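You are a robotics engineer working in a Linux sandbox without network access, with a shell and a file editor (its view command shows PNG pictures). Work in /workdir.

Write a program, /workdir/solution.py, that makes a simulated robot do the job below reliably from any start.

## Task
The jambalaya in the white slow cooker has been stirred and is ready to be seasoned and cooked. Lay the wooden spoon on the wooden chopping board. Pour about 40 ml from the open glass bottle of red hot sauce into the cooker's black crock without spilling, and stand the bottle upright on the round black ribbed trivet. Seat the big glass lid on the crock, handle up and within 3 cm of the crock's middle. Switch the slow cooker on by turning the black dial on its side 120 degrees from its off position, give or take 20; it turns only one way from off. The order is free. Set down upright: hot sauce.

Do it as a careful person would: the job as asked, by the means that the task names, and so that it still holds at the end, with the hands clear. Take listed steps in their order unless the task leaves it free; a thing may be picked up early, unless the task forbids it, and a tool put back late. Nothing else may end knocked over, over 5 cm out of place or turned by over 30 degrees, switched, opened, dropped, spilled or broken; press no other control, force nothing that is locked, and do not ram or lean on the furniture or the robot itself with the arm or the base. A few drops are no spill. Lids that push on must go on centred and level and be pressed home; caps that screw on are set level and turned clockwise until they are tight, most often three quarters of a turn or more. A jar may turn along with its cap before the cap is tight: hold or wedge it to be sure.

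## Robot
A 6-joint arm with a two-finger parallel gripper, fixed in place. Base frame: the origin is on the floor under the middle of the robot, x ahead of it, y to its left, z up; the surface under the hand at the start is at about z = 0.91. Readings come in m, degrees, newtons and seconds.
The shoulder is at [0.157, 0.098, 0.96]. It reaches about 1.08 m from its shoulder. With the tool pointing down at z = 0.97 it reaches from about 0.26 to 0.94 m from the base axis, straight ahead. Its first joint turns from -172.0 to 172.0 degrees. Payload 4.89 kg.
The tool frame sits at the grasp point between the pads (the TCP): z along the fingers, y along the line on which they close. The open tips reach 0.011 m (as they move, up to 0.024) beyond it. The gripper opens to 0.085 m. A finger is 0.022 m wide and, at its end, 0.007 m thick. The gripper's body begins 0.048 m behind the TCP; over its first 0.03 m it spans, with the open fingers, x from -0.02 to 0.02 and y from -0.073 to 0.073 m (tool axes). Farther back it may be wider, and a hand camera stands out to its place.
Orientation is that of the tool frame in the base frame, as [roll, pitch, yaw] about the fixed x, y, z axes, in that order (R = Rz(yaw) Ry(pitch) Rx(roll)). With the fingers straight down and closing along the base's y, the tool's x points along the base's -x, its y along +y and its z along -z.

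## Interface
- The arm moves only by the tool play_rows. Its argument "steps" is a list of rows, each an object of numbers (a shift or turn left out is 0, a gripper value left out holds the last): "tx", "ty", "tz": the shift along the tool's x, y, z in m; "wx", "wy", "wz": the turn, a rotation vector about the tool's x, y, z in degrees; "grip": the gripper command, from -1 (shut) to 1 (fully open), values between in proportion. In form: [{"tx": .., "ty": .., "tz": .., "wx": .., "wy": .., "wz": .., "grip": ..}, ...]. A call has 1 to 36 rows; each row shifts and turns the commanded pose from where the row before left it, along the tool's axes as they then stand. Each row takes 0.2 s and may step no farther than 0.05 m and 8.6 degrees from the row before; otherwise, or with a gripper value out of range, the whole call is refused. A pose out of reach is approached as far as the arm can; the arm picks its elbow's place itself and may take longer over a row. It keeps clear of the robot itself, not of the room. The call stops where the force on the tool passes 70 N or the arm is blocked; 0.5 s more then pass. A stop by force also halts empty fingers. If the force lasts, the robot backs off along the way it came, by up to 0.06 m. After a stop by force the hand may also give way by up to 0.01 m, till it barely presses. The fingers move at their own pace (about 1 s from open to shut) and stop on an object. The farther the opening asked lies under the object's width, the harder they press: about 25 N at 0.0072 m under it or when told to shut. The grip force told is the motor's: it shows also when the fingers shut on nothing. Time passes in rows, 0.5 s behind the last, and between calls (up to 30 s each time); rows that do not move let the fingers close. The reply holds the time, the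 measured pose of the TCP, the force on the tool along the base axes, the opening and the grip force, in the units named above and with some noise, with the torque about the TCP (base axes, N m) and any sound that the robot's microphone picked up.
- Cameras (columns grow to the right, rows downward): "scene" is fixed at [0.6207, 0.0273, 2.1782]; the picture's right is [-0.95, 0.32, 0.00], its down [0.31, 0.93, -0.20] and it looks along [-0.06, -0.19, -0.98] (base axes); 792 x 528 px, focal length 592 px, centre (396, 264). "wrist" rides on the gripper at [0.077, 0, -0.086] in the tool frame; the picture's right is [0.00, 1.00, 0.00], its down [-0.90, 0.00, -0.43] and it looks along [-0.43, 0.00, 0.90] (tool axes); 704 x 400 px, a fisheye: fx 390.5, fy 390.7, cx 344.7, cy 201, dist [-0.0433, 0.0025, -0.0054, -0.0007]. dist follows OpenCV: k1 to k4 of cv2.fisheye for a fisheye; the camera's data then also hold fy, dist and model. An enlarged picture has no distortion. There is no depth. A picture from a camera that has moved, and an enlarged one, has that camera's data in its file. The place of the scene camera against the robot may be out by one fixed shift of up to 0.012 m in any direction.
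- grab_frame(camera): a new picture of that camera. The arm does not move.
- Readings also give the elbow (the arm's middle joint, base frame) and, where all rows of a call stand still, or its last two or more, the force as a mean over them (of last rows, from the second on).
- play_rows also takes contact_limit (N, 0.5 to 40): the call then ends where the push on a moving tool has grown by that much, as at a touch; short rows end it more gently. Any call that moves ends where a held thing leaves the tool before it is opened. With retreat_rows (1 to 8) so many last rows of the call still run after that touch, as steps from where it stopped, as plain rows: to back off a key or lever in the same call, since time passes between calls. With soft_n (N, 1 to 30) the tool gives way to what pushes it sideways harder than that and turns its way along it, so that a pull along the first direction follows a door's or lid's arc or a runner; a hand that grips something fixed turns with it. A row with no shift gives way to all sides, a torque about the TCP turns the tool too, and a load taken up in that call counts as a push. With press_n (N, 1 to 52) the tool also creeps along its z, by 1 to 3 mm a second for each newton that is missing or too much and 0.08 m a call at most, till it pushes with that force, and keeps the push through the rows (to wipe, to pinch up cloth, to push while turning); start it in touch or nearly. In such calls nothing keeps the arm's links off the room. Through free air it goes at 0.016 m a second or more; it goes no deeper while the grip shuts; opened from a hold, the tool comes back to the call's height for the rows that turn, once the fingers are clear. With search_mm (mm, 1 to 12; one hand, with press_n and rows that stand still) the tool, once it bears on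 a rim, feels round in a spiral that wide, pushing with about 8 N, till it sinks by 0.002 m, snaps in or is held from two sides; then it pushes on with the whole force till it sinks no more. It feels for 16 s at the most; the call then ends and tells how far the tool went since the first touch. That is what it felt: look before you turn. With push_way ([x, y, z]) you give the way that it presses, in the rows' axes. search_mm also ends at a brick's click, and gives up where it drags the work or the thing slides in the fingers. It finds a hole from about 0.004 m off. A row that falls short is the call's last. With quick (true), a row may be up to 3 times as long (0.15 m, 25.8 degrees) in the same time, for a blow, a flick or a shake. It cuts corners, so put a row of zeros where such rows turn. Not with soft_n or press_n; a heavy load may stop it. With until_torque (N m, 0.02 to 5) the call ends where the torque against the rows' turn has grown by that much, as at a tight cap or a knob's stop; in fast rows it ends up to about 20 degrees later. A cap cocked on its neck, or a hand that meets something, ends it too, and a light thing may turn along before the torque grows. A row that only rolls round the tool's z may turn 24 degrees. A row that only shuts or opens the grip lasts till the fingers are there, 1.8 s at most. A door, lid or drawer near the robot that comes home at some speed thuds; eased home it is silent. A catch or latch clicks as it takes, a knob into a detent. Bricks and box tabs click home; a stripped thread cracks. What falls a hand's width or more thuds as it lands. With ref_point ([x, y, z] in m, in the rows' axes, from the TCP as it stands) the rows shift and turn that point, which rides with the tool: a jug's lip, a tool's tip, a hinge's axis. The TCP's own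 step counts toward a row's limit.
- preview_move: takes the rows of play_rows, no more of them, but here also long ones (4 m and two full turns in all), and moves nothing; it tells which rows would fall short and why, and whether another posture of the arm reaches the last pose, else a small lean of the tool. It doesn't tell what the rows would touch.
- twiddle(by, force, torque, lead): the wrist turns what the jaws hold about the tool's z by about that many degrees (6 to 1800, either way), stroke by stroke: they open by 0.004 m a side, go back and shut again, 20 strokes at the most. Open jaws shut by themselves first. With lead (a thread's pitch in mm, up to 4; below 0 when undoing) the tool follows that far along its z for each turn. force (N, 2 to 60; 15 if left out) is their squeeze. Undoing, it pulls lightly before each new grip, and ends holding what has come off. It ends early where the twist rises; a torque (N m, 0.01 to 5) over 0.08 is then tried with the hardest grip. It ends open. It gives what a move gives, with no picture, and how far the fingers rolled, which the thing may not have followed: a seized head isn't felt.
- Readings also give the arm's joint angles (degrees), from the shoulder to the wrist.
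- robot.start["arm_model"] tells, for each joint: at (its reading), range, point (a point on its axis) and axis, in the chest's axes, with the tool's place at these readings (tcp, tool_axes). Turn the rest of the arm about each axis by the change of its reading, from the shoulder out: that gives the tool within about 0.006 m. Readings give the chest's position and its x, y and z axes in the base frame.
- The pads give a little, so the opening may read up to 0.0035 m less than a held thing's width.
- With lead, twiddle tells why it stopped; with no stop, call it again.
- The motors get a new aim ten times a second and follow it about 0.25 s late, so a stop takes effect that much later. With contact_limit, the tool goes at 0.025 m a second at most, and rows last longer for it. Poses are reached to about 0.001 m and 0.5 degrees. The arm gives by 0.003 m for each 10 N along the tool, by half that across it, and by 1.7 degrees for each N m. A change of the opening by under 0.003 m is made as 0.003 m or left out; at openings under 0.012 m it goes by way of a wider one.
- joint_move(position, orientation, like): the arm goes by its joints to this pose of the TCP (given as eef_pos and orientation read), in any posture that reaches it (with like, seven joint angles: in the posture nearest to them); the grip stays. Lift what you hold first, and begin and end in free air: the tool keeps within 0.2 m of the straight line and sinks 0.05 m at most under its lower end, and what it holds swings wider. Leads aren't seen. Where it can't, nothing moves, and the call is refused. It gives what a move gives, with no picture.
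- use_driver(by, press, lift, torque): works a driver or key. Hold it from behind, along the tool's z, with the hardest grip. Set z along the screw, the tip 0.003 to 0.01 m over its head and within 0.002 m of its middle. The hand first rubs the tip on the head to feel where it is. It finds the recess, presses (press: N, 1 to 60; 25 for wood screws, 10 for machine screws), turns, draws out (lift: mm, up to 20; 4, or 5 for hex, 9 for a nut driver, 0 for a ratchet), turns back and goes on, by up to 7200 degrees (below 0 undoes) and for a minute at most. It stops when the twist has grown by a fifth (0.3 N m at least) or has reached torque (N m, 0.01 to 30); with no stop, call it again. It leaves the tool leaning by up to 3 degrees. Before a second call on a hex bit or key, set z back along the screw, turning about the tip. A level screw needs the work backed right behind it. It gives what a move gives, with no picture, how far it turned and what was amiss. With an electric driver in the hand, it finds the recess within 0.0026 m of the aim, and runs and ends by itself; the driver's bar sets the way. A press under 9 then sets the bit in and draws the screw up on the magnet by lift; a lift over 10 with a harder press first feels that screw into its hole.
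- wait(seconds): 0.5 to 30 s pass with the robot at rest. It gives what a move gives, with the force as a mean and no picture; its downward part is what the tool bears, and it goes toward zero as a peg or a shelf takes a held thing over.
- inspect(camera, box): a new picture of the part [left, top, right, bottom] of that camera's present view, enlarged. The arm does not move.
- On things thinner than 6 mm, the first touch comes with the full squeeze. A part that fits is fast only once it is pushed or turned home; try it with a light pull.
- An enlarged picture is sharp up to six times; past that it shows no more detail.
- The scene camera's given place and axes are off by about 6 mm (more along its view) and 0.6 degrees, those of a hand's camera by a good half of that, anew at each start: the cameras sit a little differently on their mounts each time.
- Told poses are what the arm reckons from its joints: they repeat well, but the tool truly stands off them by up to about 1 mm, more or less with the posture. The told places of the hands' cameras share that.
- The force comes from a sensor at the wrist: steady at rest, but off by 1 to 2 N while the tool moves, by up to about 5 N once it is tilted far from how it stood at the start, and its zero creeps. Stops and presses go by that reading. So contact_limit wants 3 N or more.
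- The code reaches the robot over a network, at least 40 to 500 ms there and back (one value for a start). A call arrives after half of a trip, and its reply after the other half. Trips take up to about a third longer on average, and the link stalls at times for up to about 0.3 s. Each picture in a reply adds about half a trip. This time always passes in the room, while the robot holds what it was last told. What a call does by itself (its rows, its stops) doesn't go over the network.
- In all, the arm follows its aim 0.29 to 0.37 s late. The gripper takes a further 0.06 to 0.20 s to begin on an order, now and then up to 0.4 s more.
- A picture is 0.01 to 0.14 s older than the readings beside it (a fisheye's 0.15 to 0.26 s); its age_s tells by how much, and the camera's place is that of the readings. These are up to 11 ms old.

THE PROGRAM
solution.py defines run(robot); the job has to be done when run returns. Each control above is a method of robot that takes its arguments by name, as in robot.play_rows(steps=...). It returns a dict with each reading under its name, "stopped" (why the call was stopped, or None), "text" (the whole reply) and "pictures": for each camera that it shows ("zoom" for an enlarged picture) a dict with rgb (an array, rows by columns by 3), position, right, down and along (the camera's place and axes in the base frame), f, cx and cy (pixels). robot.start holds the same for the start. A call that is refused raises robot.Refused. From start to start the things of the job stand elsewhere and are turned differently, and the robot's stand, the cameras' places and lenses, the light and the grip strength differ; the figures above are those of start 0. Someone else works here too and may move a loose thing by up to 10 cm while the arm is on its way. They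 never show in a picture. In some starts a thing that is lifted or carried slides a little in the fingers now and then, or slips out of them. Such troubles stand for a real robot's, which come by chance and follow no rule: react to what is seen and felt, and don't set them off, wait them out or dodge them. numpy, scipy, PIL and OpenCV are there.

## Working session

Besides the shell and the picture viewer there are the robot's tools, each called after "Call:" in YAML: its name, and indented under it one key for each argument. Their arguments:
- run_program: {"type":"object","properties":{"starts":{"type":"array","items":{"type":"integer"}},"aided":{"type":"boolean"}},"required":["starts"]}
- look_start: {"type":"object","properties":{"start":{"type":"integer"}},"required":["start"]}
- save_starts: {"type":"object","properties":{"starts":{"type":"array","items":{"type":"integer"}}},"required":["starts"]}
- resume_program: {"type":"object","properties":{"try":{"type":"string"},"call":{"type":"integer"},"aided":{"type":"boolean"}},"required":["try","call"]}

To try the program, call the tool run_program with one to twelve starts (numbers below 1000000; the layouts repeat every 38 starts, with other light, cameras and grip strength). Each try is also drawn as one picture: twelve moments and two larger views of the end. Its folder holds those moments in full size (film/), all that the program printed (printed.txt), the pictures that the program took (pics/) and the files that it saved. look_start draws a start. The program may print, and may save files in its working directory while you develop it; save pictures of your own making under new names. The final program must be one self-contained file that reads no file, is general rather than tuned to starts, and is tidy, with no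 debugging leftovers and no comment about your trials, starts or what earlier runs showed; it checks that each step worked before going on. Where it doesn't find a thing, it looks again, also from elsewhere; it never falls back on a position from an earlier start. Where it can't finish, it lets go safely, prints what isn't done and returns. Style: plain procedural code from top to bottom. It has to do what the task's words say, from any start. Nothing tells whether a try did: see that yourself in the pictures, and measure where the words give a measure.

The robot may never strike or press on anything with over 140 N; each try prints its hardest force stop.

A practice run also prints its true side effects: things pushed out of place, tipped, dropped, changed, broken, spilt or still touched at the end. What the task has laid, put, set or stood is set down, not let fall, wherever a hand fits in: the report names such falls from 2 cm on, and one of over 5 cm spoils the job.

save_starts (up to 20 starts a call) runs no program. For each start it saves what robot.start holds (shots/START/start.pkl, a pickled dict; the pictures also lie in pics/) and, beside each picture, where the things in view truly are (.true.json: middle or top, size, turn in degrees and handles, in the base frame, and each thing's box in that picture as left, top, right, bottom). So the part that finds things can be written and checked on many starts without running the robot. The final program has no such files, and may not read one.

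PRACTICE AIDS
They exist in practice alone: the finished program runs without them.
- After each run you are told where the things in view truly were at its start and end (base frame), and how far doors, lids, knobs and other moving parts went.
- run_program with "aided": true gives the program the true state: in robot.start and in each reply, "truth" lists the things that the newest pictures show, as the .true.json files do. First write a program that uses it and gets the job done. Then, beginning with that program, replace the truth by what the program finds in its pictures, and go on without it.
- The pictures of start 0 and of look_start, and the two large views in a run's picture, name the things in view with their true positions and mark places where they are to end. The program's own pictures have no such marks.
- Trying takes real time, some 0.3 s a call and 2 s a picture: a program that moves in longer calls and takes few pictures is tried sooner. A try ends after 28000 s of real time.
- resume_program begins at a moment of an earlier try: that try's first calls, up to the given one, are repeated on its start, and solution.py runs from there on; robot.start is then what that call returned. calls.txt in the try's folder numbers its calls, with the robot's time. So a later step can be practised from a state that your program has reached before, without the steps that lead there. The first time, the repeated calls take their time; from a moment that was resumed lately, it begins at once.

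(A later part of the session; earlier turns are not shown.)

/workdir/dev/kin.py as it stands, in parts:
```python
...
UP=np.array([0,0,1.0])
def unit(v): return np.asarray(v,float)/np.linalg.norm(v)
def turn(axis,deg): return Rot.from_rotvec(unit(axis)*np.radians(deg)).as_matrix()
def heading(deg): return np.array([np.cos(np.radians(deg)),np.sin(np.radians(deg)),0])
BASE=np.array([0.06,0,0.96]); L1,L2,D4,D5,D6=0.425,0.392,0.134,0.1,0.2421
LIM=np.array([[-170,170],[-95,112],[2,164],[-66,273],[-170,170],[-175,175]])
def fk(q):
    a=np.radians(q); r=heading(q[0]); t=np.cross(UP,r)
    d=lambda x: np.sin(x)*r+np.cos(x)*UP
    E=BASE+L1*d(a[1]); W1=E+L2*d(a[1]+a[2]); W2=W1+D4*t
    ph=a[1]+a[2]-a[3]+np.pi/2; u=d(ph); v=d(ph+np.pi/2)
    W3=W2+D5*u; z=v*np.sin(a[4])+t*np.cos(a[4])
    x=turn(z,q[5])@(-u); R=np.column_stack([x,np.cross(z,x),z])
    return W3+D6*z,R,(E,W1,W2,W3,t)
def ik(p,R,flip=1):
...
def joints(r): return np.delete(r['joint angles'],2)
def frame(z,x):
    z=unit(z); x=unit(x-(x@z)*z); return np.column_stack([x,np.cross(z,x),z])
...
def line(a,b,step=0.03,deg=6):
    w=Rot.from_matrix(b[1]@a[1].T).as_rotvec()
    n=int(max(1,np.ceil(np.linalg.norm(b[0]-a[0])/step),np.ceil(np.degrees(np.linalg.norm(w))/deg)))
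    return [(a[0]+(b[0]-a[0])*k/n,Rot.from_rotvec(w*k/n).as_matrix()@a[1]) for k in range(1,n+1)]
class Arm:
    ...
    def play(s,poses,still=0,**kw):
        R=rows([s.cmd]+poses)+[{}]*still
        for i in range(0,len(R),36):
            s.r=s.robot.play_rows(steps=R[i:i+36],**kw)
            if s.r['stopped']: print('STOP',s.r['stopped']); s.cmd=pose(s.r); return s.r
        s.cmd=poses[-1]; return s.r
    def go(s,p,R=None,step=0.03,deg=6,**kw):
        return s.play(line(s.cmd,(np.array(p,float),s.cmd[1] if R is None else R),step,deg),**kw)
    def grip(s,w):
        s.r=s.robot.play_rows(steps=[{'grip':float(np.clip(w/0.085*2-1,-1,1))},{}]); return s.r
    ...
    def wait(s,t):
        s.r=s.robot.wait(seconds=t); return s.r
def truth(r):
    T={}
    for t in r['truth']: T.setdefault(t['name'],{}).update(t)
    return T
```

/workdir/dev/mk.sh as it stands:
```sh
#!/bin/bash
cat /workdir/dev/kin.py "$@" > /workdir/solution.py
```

Call:
run_program:
  starts: [17,3]
  aided: true

```text
start 17: the program ran to its end; ended at 203 s after 37 calls; force stops 0; side effects: none; picture: runs/007_start17/film.png
truly, at the start (base frame, m): bamboo spoon middle [0.73, -0.2, 1.113], turned 165.0 degrees; chopping board top [0.45, -0.59, 0.92], turned -93.0 degrees; hot sauce bottle middle [0.32, -0.287, 1.001], turned -177.0 degrees; stoneware crock middle [0.75, -0.2, 1.043], turned 161.0 degrees; trivet top [0.391, -0.097, 0.928], turned 45.0 degrees; glass lid middle [0.43, 0.194, 0.949], turned 84.0 degrees; crock rim top [0.75, -0.2, 1.097], turned -90.0 degrees; heat dial middle [0.793, -0.074, 0.978], turned to 0.0 degrees (shut 0.0, open 180.0)
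truly, at the end (base frame, m): bamboo spoon middle [0.73, -0.2, 1.113], turned 165.0 degrees; chopping board top [0.45, -0.59, 0.92], turned -93.0 degrees; hot sauce bottle middle [0.32, -0.287, 1.001], turned -177.0 degrees; stoneware crock middle [0.75, -0.2, 1.043], turned 161.0 degrees; trivet top [0.391, -0.097, 0.928], turned 45.0 degrees; glass lid middle [0.43, 0.194, 0.949], turned 84.0 degrees; crock rim top [0.75, -0.2, 1.097], turned -90.0 degrees; heat dial middle [0.793, -0.074, 0.978], turned to 0.0 degrees (shut 0.0, open 180.0); trivet middle [0.391, -0.097, 0.919], turned 45.0 degrees
truly, parts that move: heat dial turns from 0 (shut) to 180 (open) degrees: 0 at the start, 0 to 0 on the way, 0 at the end
10.6 [-0.01, -0.01, 0.0]
21.2 [-0.01, -0.06, -0.04]
31.9 [-0.05, -0.07, -0.04]
42.5 [-0.07, -0.12, -0.04]
53.1 [-0.1, -0.15, -0.01]
63.8 [-0.09, -0.17, 0.0]
74.4 [-0.13, -0.2, -0.01]
85.0 [-0.13, -0.21, -0.01]
95.7 [-0.14, -0.17, 0.04]
106.3 [-0.17, -0.21, 0.05]
117.0 [-0.19, -0.22, 0.01]
127.6 [-0.18, -0.23, -0.02]
(array([0.2, 0.3, 0.5]), array([-0.4 ,  0.02,  0.26])) [-47.6  12.7  46.9  18.6  59.3 -59.4] [-47.8  12.7  47.1  18.4  59.  -59.6]
134.4 [0.41, 2.5, -0.77] (array([0.6, 0. , 0.2]), array([-0.3 , -0.08,  0.16]))
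138.0 [0.4, 2.45, -0.74] (array([0.6, 0. , 0.2]), array([-0.3 , -0.08,  0.16]))
141.6 [0.37, 2.47, -0.74] (array([0.6, 0. , 0.2]), array([-0.3 , -0.08,  0.16]))
  tilt 147.0 [0.8, 2.99, -1.15] (array([0.6, 0. , 0. ]), array([-0.05,  0.12,  0.21]))
152.4 [0.45, 2.72, -0.65] (array([ 0. , -0.1, -0.3]), array([ 0.1 ,  0.12, -0.14]))
156.0 [0.46, 2.75, -0.65] (array([ 0. , -0.1, -0.3]), array([ 0.1 ,  0.12, -0.14]))
159.7 [0.49, 2.75, -0.64] (array([ 0. , -0.1, -0.3]), array([ 0.1 ,  0.12, -0.14]))
  tilt 165.0 [0.74, 3.07, -1.02] (array([ 0.2,  0.7, -0.2]), array([-0.05,  0.12, -0.09]))
170.4 [0.86, 2.71, -0.12] (array([0.3, 0. , 0. ]), array([ 0.1 ,  0.12, -0.14]))
174.0 [0.84, 2.75, -0.1] (array([0.3, 0. , 0. ]), array([ 0.1 ,  0.12, -0.04]))
177.7 [0.83, 2.78, -0.11] (array([0.3, 0. , 0. ]), array([ 0.1 ,  0.12, -0.14]))
  tilt 183.0 [0.65, 3.01, -0.91] (array([0.3, 0.3, 0.1]), array([ 0.03,  0.22, -0.04]))
188.4 [0.5, 2.89, -0.17] (array([0.3, 0.1, 0. ]), array([ 0.  ,  0.12, -0.04]))
192.0 [0.53, 2.9, -0.16] (array([0.3, 0.1, 0. ]), array([ 0.  ,  0.12, -0.04]))
195.7 [0.53, 2.89, -0.15] (array([0.3, 0.1, 0. ]), array([ 0.  ,  0.12, -0.04]))
  tilt 201.1 [0.76, 3.09, -1.15] (array([0.5, 0.5, 0.2]), array([ 0.03, -0.08,  0.06]))

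start 3: the program ran to its end; ended at 202 s after 37 calls; force stops 0; side effects: none; picture: runs/007_start3/film.png
truly, at the start (base frame, m): bamboo spoon middle [0.73, -0.2, 1.113], turned 165.0 degrees; chopping board top [0.45, -0.59, 0.92], turned -93.0 degrees; hot sauce bottle middle [0.321, -0.354, 1.001], turned 87.0 degrees; stoneware crock middle [0.75, -0.2, 1.043], turned 161.0 degrees; trivet top [0.4, -0.191, 0.928], turned 81.0 degrees; glass lid middle [0.419, 0.298, 0.949], turned -60.0 degrees; crock rim top [0.75, -0.2, 1.097], turned -90.0 degrees; heat dial middle [0.793, -0.074, 0.978], turned to 0.0 degrees (shut 0.0, open 180.0)
truly, at the end (base frame, m): bamboo spoon middle [0.73, -0.2, 1.113], turned 165.0 degrees; chopping board top [0.45, -0.59, 0.92], turned -93.0 degrees; hot sauce bottle middle [0.321, -0.354, 1.001], turned 87.0 degrees; stoneware crock middle [0.75, -0.2, 1.043], turned 161.0 degrees; trivet top [0.4, -0.191, 0.928], turned 81.0 degrees; glass lid middle [0.419, 0.298, 0.949], turned -60.0 degrees; crock rim top [0.75, -0.2, 1.097], turned -90.0 degrees; heat dial middle [0.793, -0.074, 0.978], turned to 0.0 degrees (shut 0.0, open 180.0); trivet middle [0.4, -0.191, 0.919], turned 81.0 degrees
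truly, parts that move: heat dial turns from 0 (shut) to 180 (open) degrees: 0 at the start, 0 to 0 on the way, 0 at the end
10.6 [-0.02, -0.02, -0.05]
21.2 [0.01, -0.08, -0.1]
31.8 [0.04, -0.06, -0.17]
42.4 [0.03, -0.01, -0.19]
53.0 [0.09, -0.04, -0.18]
63.7 [0.13, -0.04, -0.16]
74.3 [0.11, 0.01, -0.25]
84.9 [0.1, 0.01, -0.17]
95.5 [0.11, 0.05, -0.18]
106.2 [0.05, 0.03, -0.22]
116.8 [0.08, 0.02, -0.25]
127.4 [0.18, -0.04, -0.27]
(array([-0.2,  0. ,  0. ]), array([-0.1, -0.1,  0.1])) [-47.8  12.6  47.2  18.6  59.1 -59.8] [-47.8  12.7  47.1  18.4  59.  -59.7]
133.6 [1.91, -2.29, 0.14] (array([-0.3,  0.2, -0.3]), array([-0.1, -0. ,  0.1]))
137.2 [1.9, -2.33, 0.14] (array([-0.3,  0.1, -0.3]), array([-0.1, -0. ,  0.1]))
140.8 [1.93, -2.32, 0.15] (array([-0.3,  0.2, -0.3]), array([-0.1, -0. ,  0.1]))
  tilt 146.2 [1.03, -2.73, 1.76] (array([-0.5,  0.2, -0.1]), array([-0.09, -0.2 , -0.05]))
151.5 [2.3, -2.57, 0.09] (array([ 0. ,  0.6, -0.4]), array([0.1, 0. , 0.1]))
155.1 [2.33, -2.54, 0.11] (array([ 0. ,  0.6, -0.4]), array([0.1, 0. , 0.1]))
158.8 [2.31, -2.5, 0.14] (array([ 0. ,  0.6, -0.4]), array([0.1, 0. , 0.1]))
  tilt 164.1 [0.97, -3.2, 1.42] (array([-0.3,  0.3, -0.1]), array([0.09, 0.  , 0.25]))
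169.5 [2.48, -2.5, -0.02] (array([-0.4,  0.3, -0.4]), array([ 0. , -0.2, -0. ]))
173.1 [2.45, -2.51, -0.07] (array([-0.4,  0.3, -0.4]), array([ 0. , -0.2, -0. ]))
176.7 [2.43, -2.52, -0.07] (array([-0.4,  0.3, -0.4]), array([ 0. , -0.2, -0. ]))
  tilt 182.1 [0.84, -3.18, 2.38] (array([-0.5,  0.2,  0. ]), array([ 0.09, -0.1 , -0.15]))
187.5 [2.2, -2.23, 0.09] (array([-0.3,  0.3, -0.6]), array([0.2, 0. , 0.1]))
191.1 [2.21, -2.25, 0.06] (array([-0.3,  0.3, -0.6]), array([0.2, 0. , 0.1]))
194.7 [2.17, -2.22, 0.04] (array([-0.3,  0.3, -0.6]), array([0.2, 0. , 0.1]))
  tilt 200.2 [0.84, -2.96, 1.81] (array([ 0.1,  0.4, -0.1]), array([ 0., -0., -0.]))
```

```bash
cd /workdir; cat >> dev/kin.py <<'E'
def project(c,P):
    d=np.asarray(P,float)-c['position']; x,y,z=d@c['right'],d@c['down'],d@c['along']
    if c.get('model')=='fisheye':
        r=np.hypot(x,y)+1e-12; a=np.arctan2(r,z); k=c['dist']; s=a*(1+k[0]*a**2+k[1]*a**4+k[2]*a**6+k[3]*a**8)/r
        return np.stack([c['cx']+c['f']*x*s,c['cy']+c['fy']*y*s],-1)
    return np.stack([c['cx']+c['f']*x/z,c['cy']+c['f']*y/z],-1)
def rays(c,uv):
    uv=np.asarray(uv,float); x=(uv[...,0]-c['cx'])/c['f']; y=(uv[...,1]-c['cy'])/c.get('fy',c['f']); z=np.ones_like(x)
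    if c.get('model')=='fisheye':
        r=np.hypot(x,y)+1e-12; a=r.copy(); k=c['dist']
        for _ in range(8): a=r/(1+k[0]*a**2+k[1]*a**4+k[2]*a**6+k[3]*a**8)
        x,y,z=x/r*np.sin(a),y/r*np.sin(a),np.cos(a)
    d=x[...,None]*c['right']+y[...,None]*c['down']+z[...,None]*c['along']
    return d/np.linalg.norm(d,axis=-1,keepdims=True)
def zoom(robot,c,name,P,w,h=None):
    u,v=project(c,P); s=c['f']/np.linalg.norm(np.array(P)-c['position']); h=h or w
    H,W=c['rgb'].shape[:2]
    b=[max(0,u-w*s),max(0,v-h*s),min(W,u+w*s),min(H,v+h*s)]
    return robot.inspect(camera=name,box=[int(round(x)) for x in b])['pictures']['zoom']
CAM=np.array([0.077,0,-0.086]); CAMAX=turn([0,1,0],-25.5)
def campose(eye,target,up):
    R=frame(np.array(target)-eye,np.array(up,float))@CAMAX.T
    return eye-R@CAM,R
E
cat > dev/e2.py <<'E'
def run(robot):
    A=Arm(robot); p0,R0=A.cmd; T=truth(robot.start); S=robot.start['pictures']['scene']; log=[]
    for R,w in [(R0,0.085),(turn(UP,-90)@R0,0.085),(turn(UP,-90)@R0,0.046)]:
        A.go([0.5,0.0,1.15],R); A.grip(w); A.wait(0.5)
        log.append((A.r,zoom(robot,S,'scene',[0.47,0,1.27],0.3,0.2)))
    A.grip(0.085)
    A.go([0.4,0.0,1.3],R0)
    b=np.array(T['hot sauce bottle']['centre'])
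    pickle.dump(log,open('hand.pkl','wb'))
E
dev/mk.sh dev/e2.py
```

```text
(no output)
```

Call:
run_program:
  starts: [18]
  aided: true

```text
start 18: the program ran to its end; ended at 21 s after 14 calls; force stops 0; side effects: none; picture: runs/008_start18/film.png
truly, at the start (base frame, m): bamboo spoon middle [0.73, -0.25, 1.113], turned 165.0 degrees; chopping board top [0.45, -0.64, 0.92], turned -93.0 degrees; hot sauce bottle middle [0.366, -0.352, 1.001], turned -145.0 degrees; stoneware crock middle [0.75, -0.25, 1.043], turned 161.0 degrees; trivet top [0.41, -0.188, 0.928], turned -73.0 degrees; glass lid middle [0.415, 0.12, 0.949], turned -30.0 degrees; crock rim top [0.75, -0.25, 1.097], turned -90.0 degrees; heat dial middle [0.793, -0.124, 0.978], turned to 0.0 degrees (shut 0.0, open 180.0); trivet middle [0.41, -0.188, 0.919], turned -73.0 degrees
truly, at the end (base frame, m): bamboo spoon middle [0.73, -0.25, 1.113], turned 165.0 degrees; chopping board top [0.45, -0.64, 0.92], turned -93.0 degrees; hot sauce bottle middle [0.366, -0.352, 1.001], turned -145.0 degrees; stoneware crock middle [0.75, -0.25, 1.043], turned 161.0 degrees; trivet top [0.41, -0.188, 0.928], turned -73.0 degrees; glass lid middle [0.415, 0.12, 0.949], turned -30.0 degrees; crock rim top [0.75, -0.25, 1.097], turned -90.0 degrees; heat dial middle [0.793, -0.124, 0.978], turned to 0.0 degrees (shut 0.0, open 180.0); trivet middle [0.41, -0.188, 0.919], turned -73.0 degrees
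truly, parts that move: heat dial turns from 0 (shut) to 180 (open) degrees: 0 at the start, 0 to 0 on the way, 0 at the end
```

```bash
cd /workdir; ls runs/008*; python3 - <<'E'
import sys,glob; sys.path.insert(0,'dev')
from kin import *
log=pickle.load(open(glob.glob('runs/008*/**/hand.pkl',recursive=True)[0],'rb'))
ims=[]
for r,c in log:
    im=c['rgb'][...,::-1].copy(); p,R,(E,W1,W2,W3,t)=fk(joints(r))
    for a,b in [(E,W1),(W1,W2),(W2,W3),(W3,p)]:
        cv2.line(im,project(c,a).astype(int),project(c,b).astype(int),(0,255,0),1)
    ax=R[:,0] if abs(R[0,0])>0.5 else R[:,1]
    for z in np.arange(-0.3,0.04,0.05):
        for x in np.arange(-0.15,0.16,0.05):
            cv2.circle(im,project(c,p+R[:,2]*z+ax*x).astype(int),2,(0,0,255),-1)
    ims.append(im[:,100:700])
cv2.imwrite('view/a.png',np.hstack(ims))
E
```

```text
calls.txt
film
film.png
hand.pkl
pics
printed.txt
solution.py
```

View /workdir/view/a.png

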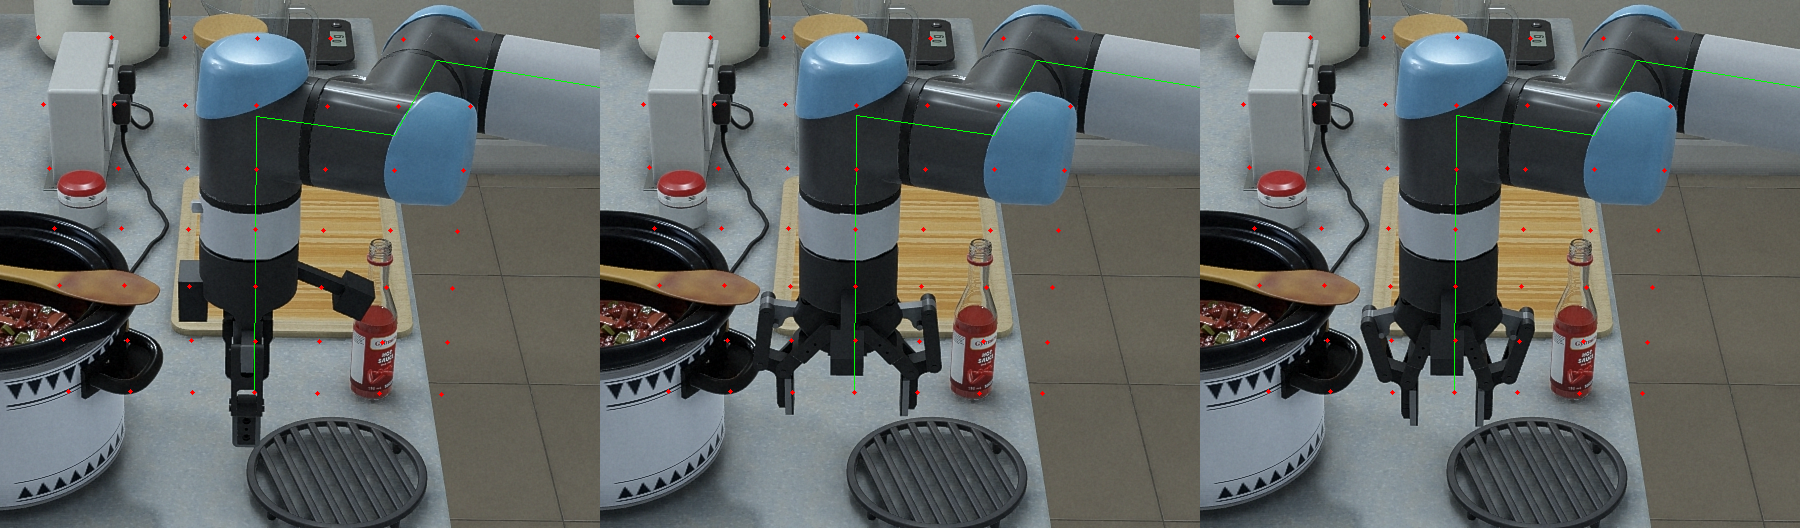

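```bash
cd /workdir; cat > dev/dialsearch.py <<'E'
import sys; sys.path.insert(0,'dev')
from kin import *
def spheres(q):
    p,R,(E,W1,W2,W3,t)=fk(q); u=(W3-W2)/D5; z=R[:,2]; out=[]
    for a,b,r in [(E,W1,0.042),(W1-0.028*t,W2,0.044),(W2-0.028*u,W3,0.044),(W3-0.028*z,p-0.1*z,0.042)]:
        for s in np.linspace(0,1,12): out.append([*(a+(b-a)*s),r])
    for c,r in [((0.08,0,-0.09),0.024),((-0.045,0,-0.095),0.025),((0,0.05,-0.06),0.025),((0,-0.05,-0.06),0.025),((0,0.04,-0.025),0.018),((0,-0.04,-0.025),0.018)]:
        out.append([*(p+R@c),r])
    return np.array(out)
def cyl(S,c,r,z1):
    a=np.hypot(*(S[:,:2]-c[:2]).T)-r; b=S[:,2]-z1
    return (np.hypot(np.maximum(a,0),np.maximum(b,0))+np.minimum(np.maximum(a,b),0)-S[:,3])
if __name__=='__main__':
  for c,da in [((0.75,-0.15),71),((0.75,-0.35),71),((0.8,-0.2),71),((0.8,-0.3),71)]:
    c=np.array([*c,0.978]); n=heading(da); D=c+n*0.14
    for cam in (1,):
      for tilt in (15,25,30,35,40):
        s=''
        for az in range(-90,91,15):
            R0=frame(-n*np.cos(np.radians(tilt))-UP*np.sin(np.radians(tilt)),UP*cam)
            R=turn(-n,az)@R0; p=D-R[:,2]*0.008
            q=ik(p,R,1)
            if q is None: s+='     ----      '; continue
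            S=spheres(q)[:48]
            cl=min(cyl(S,c,0.138,1.112).min(),cyl(S,c+heading(da+90)*0.14,0.04,1.09).min(),(S[:,2]-S[:,3]).min()-0.91)
            s+=' %3d/%3d/%3d/%4d'%(cl*1000,q[2],q[4],q[5])
        print(c[:2],cam,tilt,s)
E
python3 dev/dialsearch.py
```

```text
[ 0.75 -0.15] 1 15      ----           ----           ----           ----           ----        28/ 10/148/ -40  31/ 27/151/ -29  28/ 37/154/ -17  28/ 43/158/  -4  30/ 47/161/  11  34/ 48/165/  31  33/ 43/167/  57  24/ 32/168/  90
[ 0.75 -0.15] 1 25      ----           ----           ----           ----           ----        25/ 21/142/ -52  17/ 39/146/ -44  11/ 51/150/ -36  11/ 60/155/ -27  18/ 67/161/ -18  25/ 72/167/  -8  30/ 75/173/   6  23/ 49/178/  90
[ 0.75 -0.15] 1 30      ----           ----           ----           ----           ----        25/ 24/139/ -56  15/ 43/142/ -50   6/ 55/147/ -43   6/ 65/153/ -37  17/ 73/159/ -31  27/ 79/165/ -28  13/ 81/172/ -32 -104/ 57/176/ -90
[ 0.75 -0.15] 1 35      ----           ----           ----           ----           ----        28/ 27/135/ -60  17/ 46/139/ -54   4/ 59/144/ -49   1/ 70/149/ -45  16/ 78/156/ -42  28/ 82/162/ -43 -24/ 81/168/ -54 -104/ 63/171/ -90
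[ 0.75 -0.15] 1 40      ----           ----           ----           ----           ----        34/ 28/131/ -63  23/ 48/135/ -59   4/ 62/140/ -54  -2/ 73/146/ -51  15/ 81/152/ -50  27/ 85/158/ -54 -37/ 82/163/ -66 -103/ 69/166/ -90
[ 0.75 -0.35] 1 15      ----           ----           ----        33/  9/157/ -72  29/ 30/158/ -66  29/ 42/159/ -60  31/ 52/161/ -54  37/ 60/164/ -49  44/ 66/166/ -45  45/ 71/169/ -43  23/ 73/172/ -44 -43/ 70/174/ -55 -103/ 48/176/ -90
[ 0.75 -0.35] 1 25      ----           ----           ----           ----        19/ 25/149/ -74  17/ 43/151/ -71  21/ 56/153/ -68  32/ 66/155/ -66  44/ 73/158/ -66  46/ 77/160/ -67 -10/ 77/163/ -71 -64/ 72/164/ -79 -103/ 61/165/ -90
[ 0.75 -0.35] 1 30      ----           ----           ----           ----        17/ 21/145/ -77  14/ 42/147/ -75  15/ 57/148/ -73  27/ 67/151/ -72  42/ 75/153/ -71  48/ 80/155/ -73  -8/ 80/158/ -76 -62/ 76/159/ -82 -104/ 67/160/ -90
[ 0.75 -0.35] 1 35      ----           ----           ----           ----        19/ 17/141/ -80  15/ 42/142/ -78  12/ 57/144/ -76  22/ 69/146/ -75  39/ 77/148/ -75  51/ 82/150/ -77  -4/ 83/152/ -80 -59/ 80/153/ -84 -104/ 72/154/ -90
[ 0.75 -0.35] 1 40      ----           ----           ----           ----        24/ 10/136/ -82  20/ 41/137/ -80  12/ 57/139/ -79  17/ 70/141/ -78  37/ 79/143/ -79  48/ 85/145/ -80   0/ 86/146/ -82 -55/ 84/148/ -85 -104/ 77/148/ -90
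[ 0.8 -0.2] 1 15      ----           ----           ----           ----           ----           ----           ----        25/ 20/157/ -23  26/ 32/161/ -11  29/ 38/164/   3  32/ 40/168/  21  33/ 34/171/  49     ----      
[ 0.8 -0.2] 1 25      ----           ----           ----           ----           ----           ----        14/ 22/148/ -49  11/ 40/152/ -42  17/ 51/157/ -36  26/ 60/162/ -30  35/ 66/167/ -26  15/ 68/173/ -29 -103/ 37/177/ -90
[ 0.8 -0.2] 1 30      ----           ----           ----           ----           ----           ----        12/ 27/144/ -55   6/ 45/149/ -50  14/ 57/153/ -45  26/ 65/159/ -43  36/ 70/164/ -44 -30/ 68/169/ -56 -104/ 46/172/ -90
[ 0.8 -0.2] 1 35      ----           ----           ----           ----           ----           ----        13/ 31/140/ -59   3/ 49/145/ -55  10/ 61/150/ -53  26/ 69/155/ -52  32/ 73/160/ -56 -43/ 69/165/ -67 -103/ 53/167/ -90
[ 0.8 -0.2] 1 40      ----           ----           ----           ----           ----           ----        18/ 34/136/ -63   2/ 52/141/ -60   7/ 64/146/ -58  25/ 73/151/ -59  26/ 76/156/ -63 -46/ 72/160/ -73 -104/ 60/161/ -90
[ 0.8 -0.3] 1 15      ----           ----           ----           ----           ----           ----        26/ 25/159/ -45  29/ 38/162/ -38  34/ 47/165/ -30  39/ 54/168/ -22  39/ 58/172/ -13  33/ 61/176/  -3  23/ 19/179/  90
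[ 0.8 -0.3] 1 25      ----           ----           ----           ----           ----        16/  5/149/ -65  15/ 35/151/ -61  22/ 49/155/ -57  33/ 59/158/ -55  43/ 65/162/ -54  12/ 67/165/ -58 -54/ 62/168/ -69 -103/ 44/169/ -90
[ 0.8 -0.3] 1 30      ----           ----           ----           ----           ----        15/  6/145/ -69  11/ 37/147/ -66  17/ 52/150/ -63  31/ 62/154/ -62  43/ 68/157/ -63   5/ 70/161/ -67 -57/ 65/163/ -76 -104/ 52/164/ -90
[ 0.8 -0.3] 1 35      ----           ----           ----           ----           ----        17/  6/140/ -72  10/ 39/143/ -70  12/ 54/146/ -68  29/ 65/149/ -67  42/ 71/152/ -69   4/ 73/155/ -73 -56/ 69/158/ -80 -104/ 58/159/ -90
[ 0.8 -0.3] 1 40      ----           ----           ----           ----           ----        23/  4/136/ -75  12/ 40/138/ -73   8/ 56/141/ -72  26/ 67/144/ -71  42/ 74/147/ -73   7/ 76/150/ -76 -53/ 73/152/ -82 -104/ 64/153/ -90
```

```bash
cd /workdir; cat > dev/botsearch.py <<'E'
import sys,json; sys.path.insert(0,'dev')
from dialsearch import *
def seg(S,a,b,r):
    d=b-a; s=np.clip((S[:,:3]-a)@d/(d@d),0,1)
    return np.linalg.norm(S[:,:3]-a-s[:,None]*d,axis=1)-r-S[:,3]
def T(s):
    D={}
    for f in ('wrist','scene'):
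        for t in json.load(open(f'shots/{s}/pics/000_{f}.true.json'))['things']: D.setdefault(t['name'],{}).update(t)
    return D
def clear(q,c,bot):
    p,R,(E,W1,W2,W3,t)=fk(q); S=spheres(q)
    B=np.array([[*(bot+UP*z),r] for z,r in [(0.03,0.023),(0.07,0.023),(0.1,0.023),(0.14,0.014),(0.17,0.013)]])
    A=np.vstack([S[12:],B])
    own=min(seg(A,BASE+0.138*t,E+0.138*t,0.06).min(),seg(A,BASE-0.2*UP,BASE+0.02*UP,0.07).min(),seg(np.vstack([S[36:],B]),E,W1-0.0*t,0.042).min(),seg(np.vstack([S[48:],B]),W1-0.028*t,W1,0.044).min())
    lim=min((q-LIM[:,0]).min(),(LIM[:,1]-q).min(),q[2]-20)
    return min(own,cyl(S,c,0.15,1.112).min(),cyl(S,c+heading(161)*0.14,0.04,1.09).min(),(S[:48,2]-S[:48,3]).min()-0.925,lim/300,(min(abs(q[4]),180-abs(q[4]))-15)/300)
if __name__=='__main__':
  for cam,be,h in [(1,15,0.07),(1,20,0.07),(-1,30,0.09)]:
    for flip in (-1,1):
        print('cam',cam,'beta',be,'flip',flip)
        for name,z in (('hot sauce bottle',0.91),('trivet',0.928)):
            out=[]
            for s in range(38):
                D=T(s); c=np.array(D['stoneware crock']['centre']); b=np.array([*D[name].get('centre',D[name].get('top'))[:2],z])
                a0=np.degrees(np.arctan2(b[1],b[0]-0.06)); ok=[]
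                for a in range(-180,180,5):
                    R=frame(heading(a0+a)*np.cos(np.radians(be))-UP*np.sin(np.radians(be)),UP*cam)
                    q=ik(b+UP*h,R,flip)
                    if q is not None and clear(q,c,b)>0.02: ok.append(a)
                runs=np.split(ok,np.where(np.diff(ok)>5)[0]+1) if ok else []
                out.append((round(np.hypot(b[0]-0.06,b[1]),2),[(int(r[0]),int(r[-1])) for r in runs]))
            out.sort(); print('  ',name,'none:',sum(not o[1] for o in out),[(float(o[0]),o[1]) for o in out[::9]+out[-1:]])
E
python3 dev/botsearch.py
```

```text
cam 1 beta 15 flip -1
   hot sauce bottle none: 0 [(0.39, [(-40, -20)]), (0.48, [(-40, 25)]), (0.53, [(-45, 30)]), (0.55, [(-45, 30)]), (0.66, [(-45, 40)]), (0.66, [(-40, 40)])]
   trivet none: 0 [(0.32, [(-40, -30)]), (0.38, [(-40, -20)]), (0.4, [(-40, 10)]), (0.44, [(-40, 15)]), (0.49, [(-40, 25)]), (0.51, [(-45, 30)])]
cam 1 beta 15 flip 1
   hot sauce bottle none: 0 [(0.39, [(-180, -145), (40, 175)]), (0.48, [(-180, -145), (60, 175)]), (0.53, [(-180, -165), (65, 175)]), (0.55, [(-180, -155), (65, 175)]), (0.66, [(75, 125)]), (0.66, [(75, 125)])]
   trivet none: 0 [(0.32, [(-145, -125), (35, 145)]), (0.38, [(35, 165)]), (0.4, [(40, 160)]), (0.44, [(50, 170)]), (0.49, [(60, 150)]), (0.51, [(65, 155)])]
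cam 1 beta 20 flip -1
   hot sauce bottle none: 0 [(0.39, [(-40, -10), (10, 15), (30, 35)]), (0.48, [(-45, 35), (50, 50)]), (0.53, [(-45, 40)]), (0.55, [(-45, 40)]), (0.66, [(-45, 50)]), (0.66, [(-40, 50)])]
   trivet none: 0 [(0.32, [(-40, -30)]), (0.38, [(-40, 0), (30, 30)]), (0.4, [(-40, 15), (35, 35)]), (0.44, [(-40, 25)]), (0.49, [(-45, 35)]), (0.51, [(-45, 35)])]
cam 1 beta 20 flip 1
   hot sauce bottle none: 0 [(0.39, [(-180, -140), (30, 175)]), (0.48, [(-180, -145), (30, 35), (50, 175)]), (0.53, [(-180, -165), (35, 40), (55, 175)]), (0.55, [(-180, -155), (35, 40), (60, 175)]), (0.66, [(45, 50), (65, 125)]), (0.66, [(45, 50), (65, 125)])]
   trivet none: 0 [(0.32, [(-145, -125), (30, 145)]), (0.38, [(-125, -125), (30, 165)]), (0.4, [(35, 160)]), (0.44, [(45, 170)]), (0.49, [(25, 35), (50, 150)]), (0.51, [(30, 35), (55, 155)])]
cam -1 beta 30 flip -1
   hot sauce bottle none: 0 [(0.39, [(-180, -160), (-75, -30), (-10, 35), (90, 175)]), (0.48, [(-180, -175), (-65, -30), (0, 50), (85, 175)]), (0.53, [(-60, -30), (0, 50), (80, 170)]), (0.55, [(-60, -30), (0, 50), (80, 165)]), (0.66, [(-55, -30), (5, 50), (75, 100)]), (0.66, [(-50, -30), (5, 50), (75, 100)])]
   trivet none: 0 [(0.32, [(-75, -35), (85, 145)]), (0.38, [(-75, -35), (-10, 30), (85, 165)]), (0.4, [(-75, -30), (-10, 35), (85, 155)]), (0.44, [(-75, -30), (-5, 40), (85, 170)]), (0.49, [(-70, -30), (0, 45), (80, 150)]), (0.51, [(-70, -30), (0, 50), (80, 155)])]
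cam -1 beta 30 flip 1
   hot sauce bottle none: 0 [(0.39, [(-165, -130), (-110, -35), (25, 125)]), (0.48, [(-165, -140), (-80, 130)]), (0.53, [(-165, -165), (-65, 135)]), (0.55, [(-160, -150), (-65, 135)]), (0.66, [(-55, 135)]), (0.66, [(-50, 135)])]
   trivet none: 0 [(0.32, [(-155, -50), (30, 115)]), (0.38, [(-130, -35), (20, 125)]), (0.4, [(-120, -30), (20, 125)]), (0.44, [(-105, -5), (10, 130)]), (0.49, [(-115, 130)]), (0.51, [(-110, 130)])]
```

```bash
cd /workdir; cat >> dev/kin.py <<'E'
def jline(q0,q1,step=0.035,deg=7):
    n=2
    while True:
        P=[fk(q0+(q1-q0)*k/n)[:2] for k in range(n+1)]
        if all(np.linalg.norm(b[0]-a[0])<step and np.degrees(Rot.from_matrix(b[1]@a[1].T).magnitude())<deg for a,b in zip(P,P[1:])) and np.abs(q1-q0).max()/n<9: return P[1:]
        n+=1
def jgo(A,p,R,**kw):
    q1=ik(np.array(p,float),R); r=A.play(jline(ik(*A.cmd),q1),**kw)
    if np.abs(joints(r)-q1).max()>3: print('joint mismatch',joints(r),q1.round(1))
    return r
def side(az,be,cam): return frame(heading(az)*np.cos(np.radians(be))-UP*np.sin(np.radians(be)),UP*cam)
def shot(robot,log,tag,box=None):
    r=robot.grab_frame(camera='wrist') if box is None else robot.inspect(camera='wrist',box=box)
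    c=list(r['pictures'].values())[0]; log.append((tag,c,r.get('truth'))); return c
E
cat > dev/e3.py <<'E'
def run(robot):
    A=Arm(robot); T=truth(robot.start); log=[]
    b=np.array(T['hot sauce bottle']['centre']); b[2]=0.91
    a0=np.degrees(np.arctan2(b[1],b[0]-0.06))
    for cam,be,h in [(1,18,0.07),(-1,30,0.09)]:
        R=side(a0+100,be,cam); hd=heading(a0+100); g=b+UP*h
        jgo(A,g-hd*0.1+UP*0.25,R); A.go(g-hd*0.1); A.wait(0.5)
        c=shot(robot,log,'pre'); log.append(('z',zoom(robot,c,'wrist',b+UP*0.09,0.1),None))
        A.go(g,step=0.02); A.grip(0); print(A.r['opening'],A.r['gripper_force'],A.r['ft_force'],A.wait(1)['mean force'])
        shot(robot,log,'held')
        A.go(g+UP*0.15,step=0.02); print(A.wait(2)['mean force']); shot(robot,log,'up')
        for t in (30,60):
            A.go(g+UP*0.15,turn(hd,t)@R); A.wait(1); shot(robot,log,'t%d'%t); print(joints(A.r))
        A.go(g+UP*0.15,R); A.go(g+UP*0.01,step=0.02); A.go(g-UP*0.005,step=0.003,contact_limit=5); print(A.r['text'])
        A.grip(0.085); A.go(g-hd*0.1); A.go(g-hd*0.1+UP*0.25)
    pickle.dump(log,open('log.pkl','wb'))
E
dev/mk.sh dev/e3.py
cat > dev/showlog.py <<'E'
import sys,pickle,cv2,numpy as np,glob
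d=sorted(glob.glob(sys.argv[1]))[-1]; cols=int(sys.argv[2]); W=int(sys.argv[3]); sel=sys.argv[4:] 
log=pickle.load(open(d+'/log.pkl','rb')); ims=[]
for i,(tag,c,*_) in enumerate(log):
    if sel and not any(s==str(i) or (not s.isdigit() and tag.startswith(s)) for s in sel): continue
    im=c['rgb'][...,::-1].copy(); s=min(W/im.shape[1],W*0.8/im.shape[0]) ; im=cv2.resize(im,None,fx=s,fy=s,interpolation=cv2.INTER_AREA)
    cv2.putText(im,f'{i} {tag}',(4,16),0,0.5,(0,255,255),1); ims.append(im)
R=[]
for i in range(0,len(ims),cols):
    row=ims[i:i+cols]; H=max(x.shape[0] for x in row)
    row=np.hstack([cv2.copyMakeBorder(x,0,H-x.shape[0],0,2,0) for x in row]); R.append(row)
Wm=max(r.shape[1] for r in R)
cv2.imwrite('view/a.png',np.vstack([cv2.copyMakeBorder(r,0,0,0,Wm-r.shape[1],0) for r in R]))
E
```

```text
(no output)
```

Call:
run_program:
  starts: [0]
  aided: true

```text
start 0: the program ran to its end; ended at 97 s after 48 calls; force stops 0; side effects: none; picture: runs/009_start0/film.png
truly, at the start (base frame, m): bamboo spoon middle [0.73, -0.2, 1.113], turned 165.0 degrees; chopping board top [0.45, -0.59, 0.92], turned -93.0 degrees; hot sauce bottle middle [0.335, -0.331, 1.001], turned 172.0 degrees; stoneware crock middle [0.75, -0.2, 1.043], turned 161.0 degrees; trivet top [0.397, -0.107, 0.928], turned 66.0 degrees; glass lid middle [0.394, 0.212, 0.949], turned 87.0 degrees; crock rim top [0.75, -0.2, 1.097], turned -90.0 degrees; heat dial middle [0.794, -0.074, 0.978], turned to 0.0 degrees (shut 0.0, open 180.0); trivet middle [0.397, -0.107, 0.919], turned 66.0 degrees
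truly, at the end (base frame, m): bamboo spoon middle [0.73, -0.2, 1.113], turned 165.0 degrees; chopping board top [0.45, -0.59, 0.92], turned -93.0 degrees; hot sauce bottle middle [0.335, -0.331, 1.001], turned 172.0 degrees; stoneware crock middle [0.75, -0.2, 1.043], turned 161.0 degrees; trivet top [0.397, -0.107, 0.928], turned 66.0 degrees; glass lid middle [0.394, 0.212, 0.949], turned 87.0 degrees; crock rim top [0.75, -0.2, 1.097], turned -90.0 degrees; heat dial middle [0.794, -0.074, 0.978], turned to 0.0 degrees (shut 0.0, open 180.0); bamboo chopping board middle [0.45, -0.59, 0.915], turned -90.0 degrees
truly, parts that move: heat dial turns from 0 (shut) to 180 (open) degrees: 0 at the start, 0 to 0 on the way, 0 at the end; top island drawer unit drawer slides from 0 (shut) to 475 (open) mm: 0 at the start, 0 to 0 on the way, 0 at the end; second island drawer unit drawer slides from 0 (shut) to 475 (open) mm: 0 at the start, 0 to 0 on the way, 0 at the end
0.0451 24.9 [-0.8, 1.5, -4.1] [-0.91, 1.81, -3.8]
[-1.12, 1.84, -6.1]
[-87.8  16.5  85.   29.6  58.1  41.2]
[-85.8  21.9  80.9  23.3  61.4  66.1]
STOP stopped in row 6: the force on the tool changed by as much as was asked; the commanded pose now lies on the row's line, as far along as the tool got
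time_s: 41.5
eef_pos: [0.3352, -0.3299, 0.9806]
orientation: [-179.5, -72.0, 49.2]
ft_force: [-0.9, 2.5, -3.6]
moment: [0.26, -0.6, -0.39]
opening: 0.0451
gripper_force: 24.4
joint angles: [-90.9, 18.8, 0.0, 104.4, 56.1, 52.9, 14.4]
elbow: [0.0649, -0.1369, 1.3619]
joints allow a turn about the tool's z of: [160.0, -190.0]
chest position: [-0.0, 0.0, 0.9601]
chest axes: [[1.0, 0.0, 0.0], [0.0, 1.0, 0.0], [0.0, 0.0, 1.0]]
stopped in row 6: the force on the tool changed by as much as was asked; the commanded pose now lies on the row's line, as far along as the tool got
0.0455 24.4 [-1.4, 0.8, -3.7] [-1.37, 0.89, -3.75]
[-1.01, 1.03, -6.06]
[ -84.6   14.7   79.6   33.1   63.7 -133. ]
[ -81.6   23.5   72.9   22.    68.5 -110.9]
STOP stopped in row 6: the force on the tool changed by as much as was asked; the commanded pose now lies on the row's line, as far along as the tool got
time_s: 90.4
eef_pos: [0.3339, -0.3325, 0.9989]
orientation: [-179.8, 59.8, -129.9]
ft_force: [-0.8, 0.7, -3.0]
moment: [0.24, -0.55, -0.21]
opening: 0.0455
gripper_force: 24.9
joint angles: [-89.5, 11.2, 0.0, 105.6, 64.3, 55.7, -156.7]
elbow: [0.0681, -0.0831, 1.377]
joints allow a turn about the tool's z of: [330.0, -10.0]
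chest position: [-0.0, 0.0, 0.9601]
chest axes: [[1.0, 0.0, 0.0], [0.0, 1.0, 0.0], [0.0, 0.0, 1.0]]
stopped in row 6: the force on the tool changed by as much as was asked; the commanded pose now lies on the row's line, as far along as the tool got
```

```bash
cd /workdir; python3 dev/showlog.py 'runs/009*' 3 600
```

```text
(no output)
```

View /workdir/view/a.png

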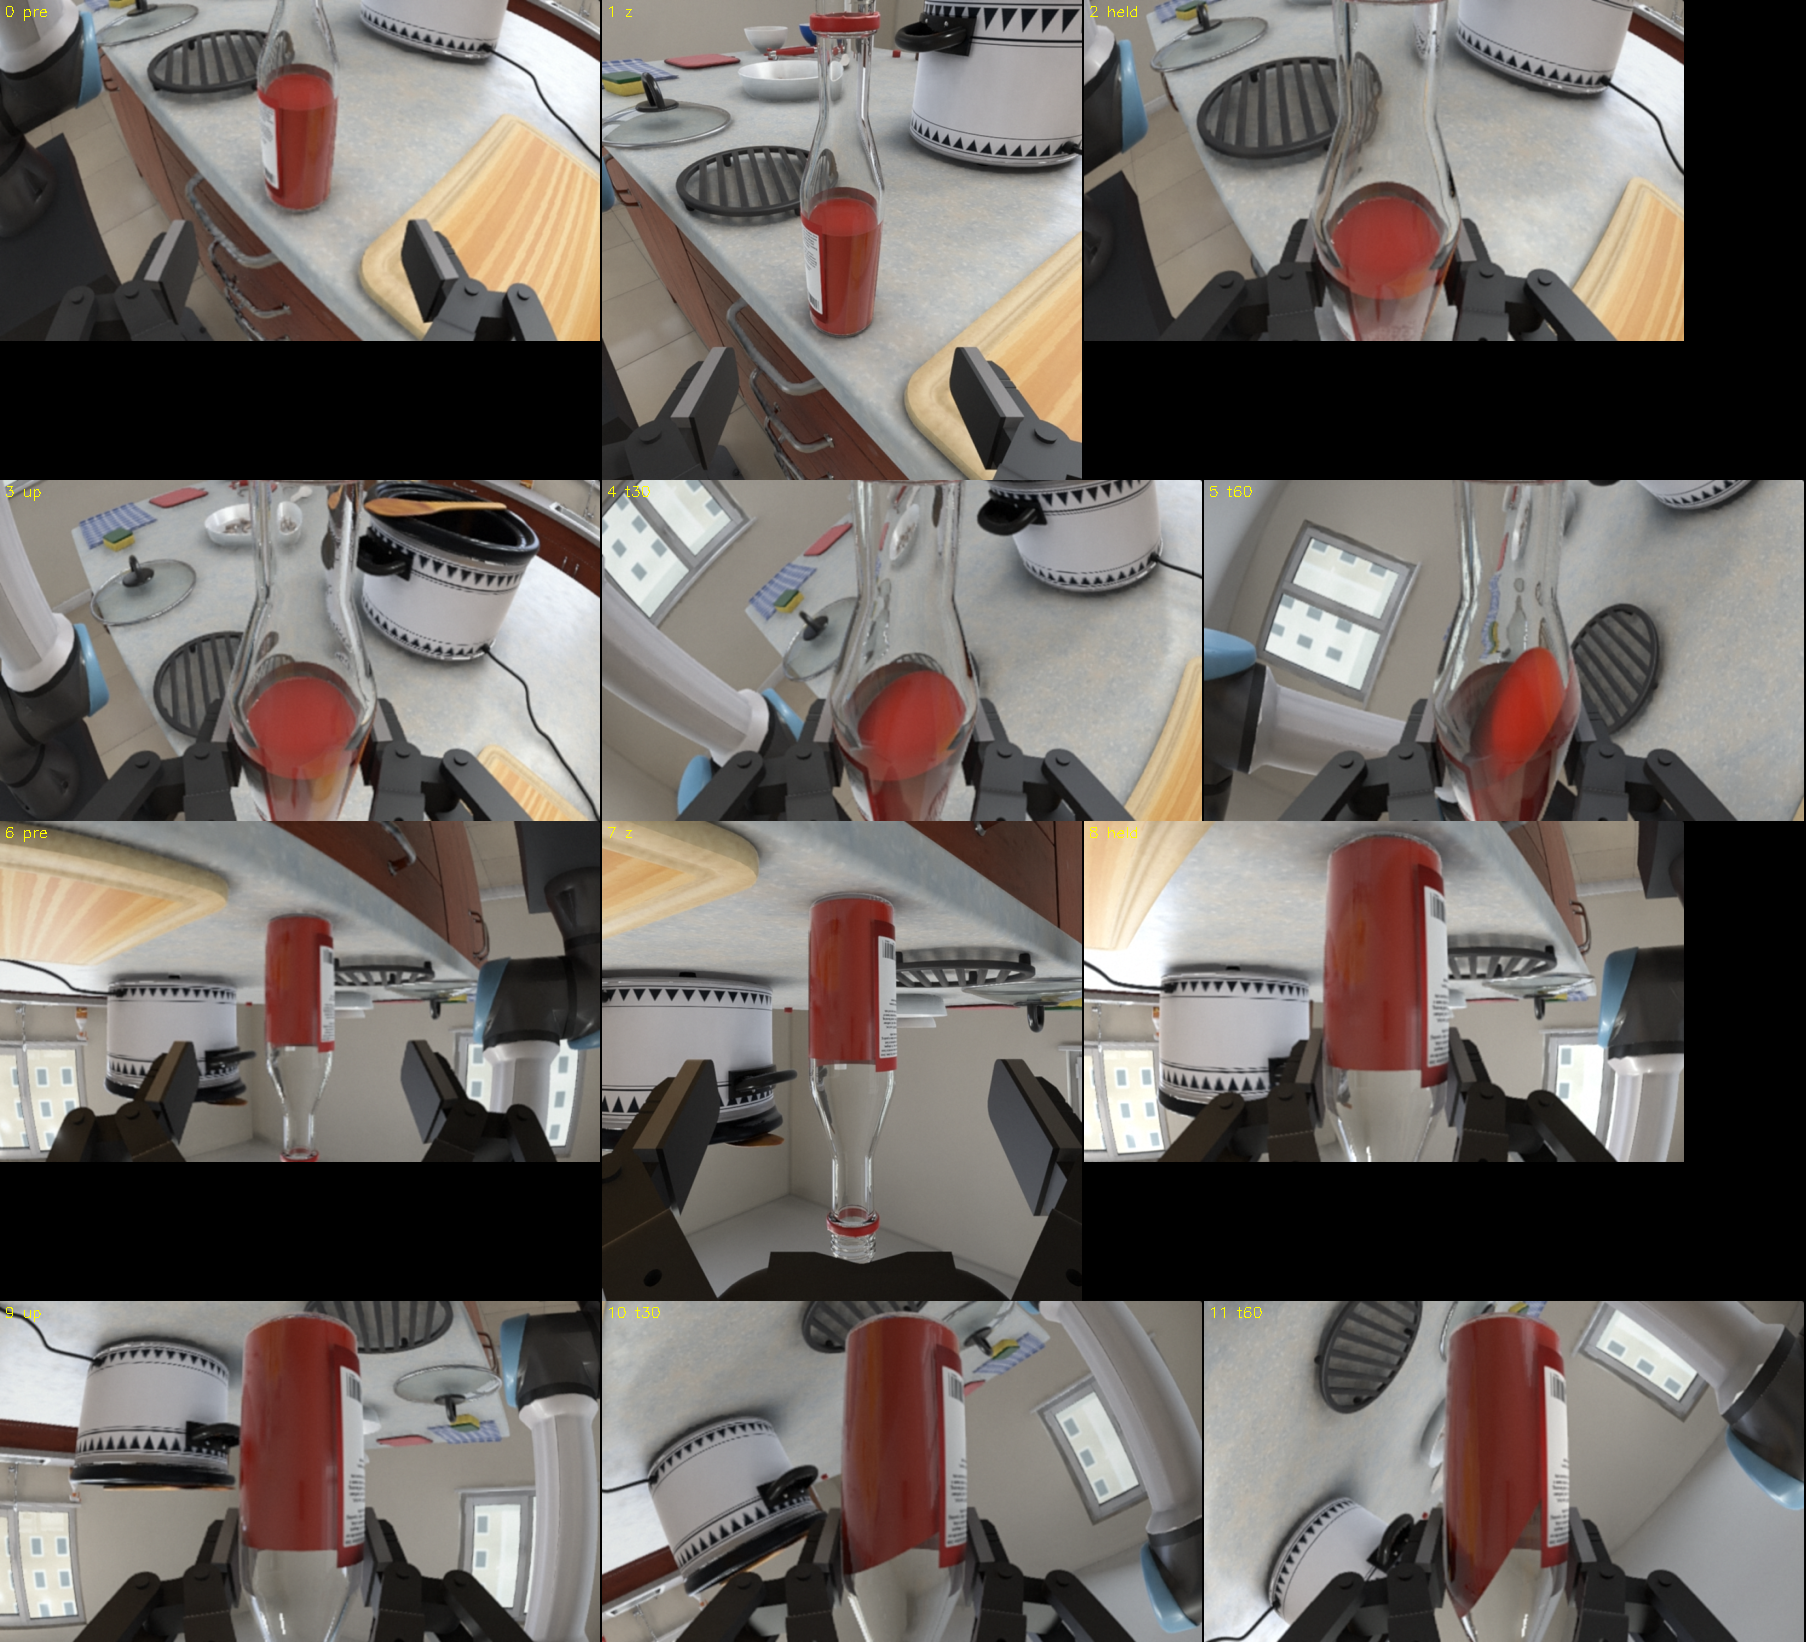

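```bash
cd /workdir; cat > dev/rect.py <<'E'
import sys; sys.path.insert(0,'dev')
from kin import *
def rectify(c,o,ex,ey,xr,yr,s):
    X,Y=np.meshgrid(np.arange(xr[0],xr[1],s),np.arange(yr[1],yr[0],-s))
    uv=project(c,o+X[...,None]*ex+Y[...,None]*ey).astype(np.float32)-0.5
    return cv2.remap(c['rgb'][...,::-1],uv[...,0],uv[...,1],cv2.INTER_CUBIC)
def grid(im,xr,yr,s,g=0.01,lab=True):
    im=im.copy()
    for y in np.arange(np.ceil(yr[0]/g)*g,yr[1],g):
        v=int(round((yr[1]-y)/s)); cv2.putText(im,'%d'%round(y*1000),(0,v+4),0,0.4,(0,255,255),1)
        for x in np.arange(np.ceil(xr[0]/g)*g,xr[1],g): cv2.circle(im,(int(round((x-xr[0])/s)),v),1,(0,255,0),-1)
    for x in np.arange(np.ceil(xr[0]/g)*g,xr[1],g): cv2.putText(im,'%d'%round(x*1000),(int(round((x-xr[0])/s))-8,10),0,0.35,(0,255,255),1)
    return im
E
python3 - <<'E'
import sys; sys.path.insert(0,'/workdir/dev')
from rect import *
log=pickle.load(open('runs/009_start0/log.pkl','rb'))
b=np.array([0.335,-0.331,0.91]); out=[]
cs=[log[1][1],log[7][1]]
import json
c=json.load(open('runs/004_start17/pics/002_zoom.json')); c={k:np.array(v) for k,v in c.items()}; c['rgb']=cv2.imread('runs/004_start17/pics/002_zoom.png')[...,::-1]
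for c,b in [(cs[0],b),(cs[1],b),(c,np.array([0.32,-0.287,0.91]))]:
    d=b-c['position']; d[2]=0; d=unit(d); ex=np.cross(d,UP)
    xr,yr=(-0.045,0.045),(-0.025,0.205)
    out.append(grid(rectify(c,b,ex,UP,xr,yr,0.0002),xr,yr,0.0002)); print(c['position'],c['f'],c['rgb'].shape)
cv2.imwrite('view/a.png',np.hstack(out))
E
```

```text
[ 0.2322 -0.4509  1.0807] 477.9 (704, 704, 3)
[ 0.1967 -0.494   0.9766] 612.0 (704, 704, 3)
[1.1477 0.4168 1.6627] 3203.6 (528, 792, 3)
```

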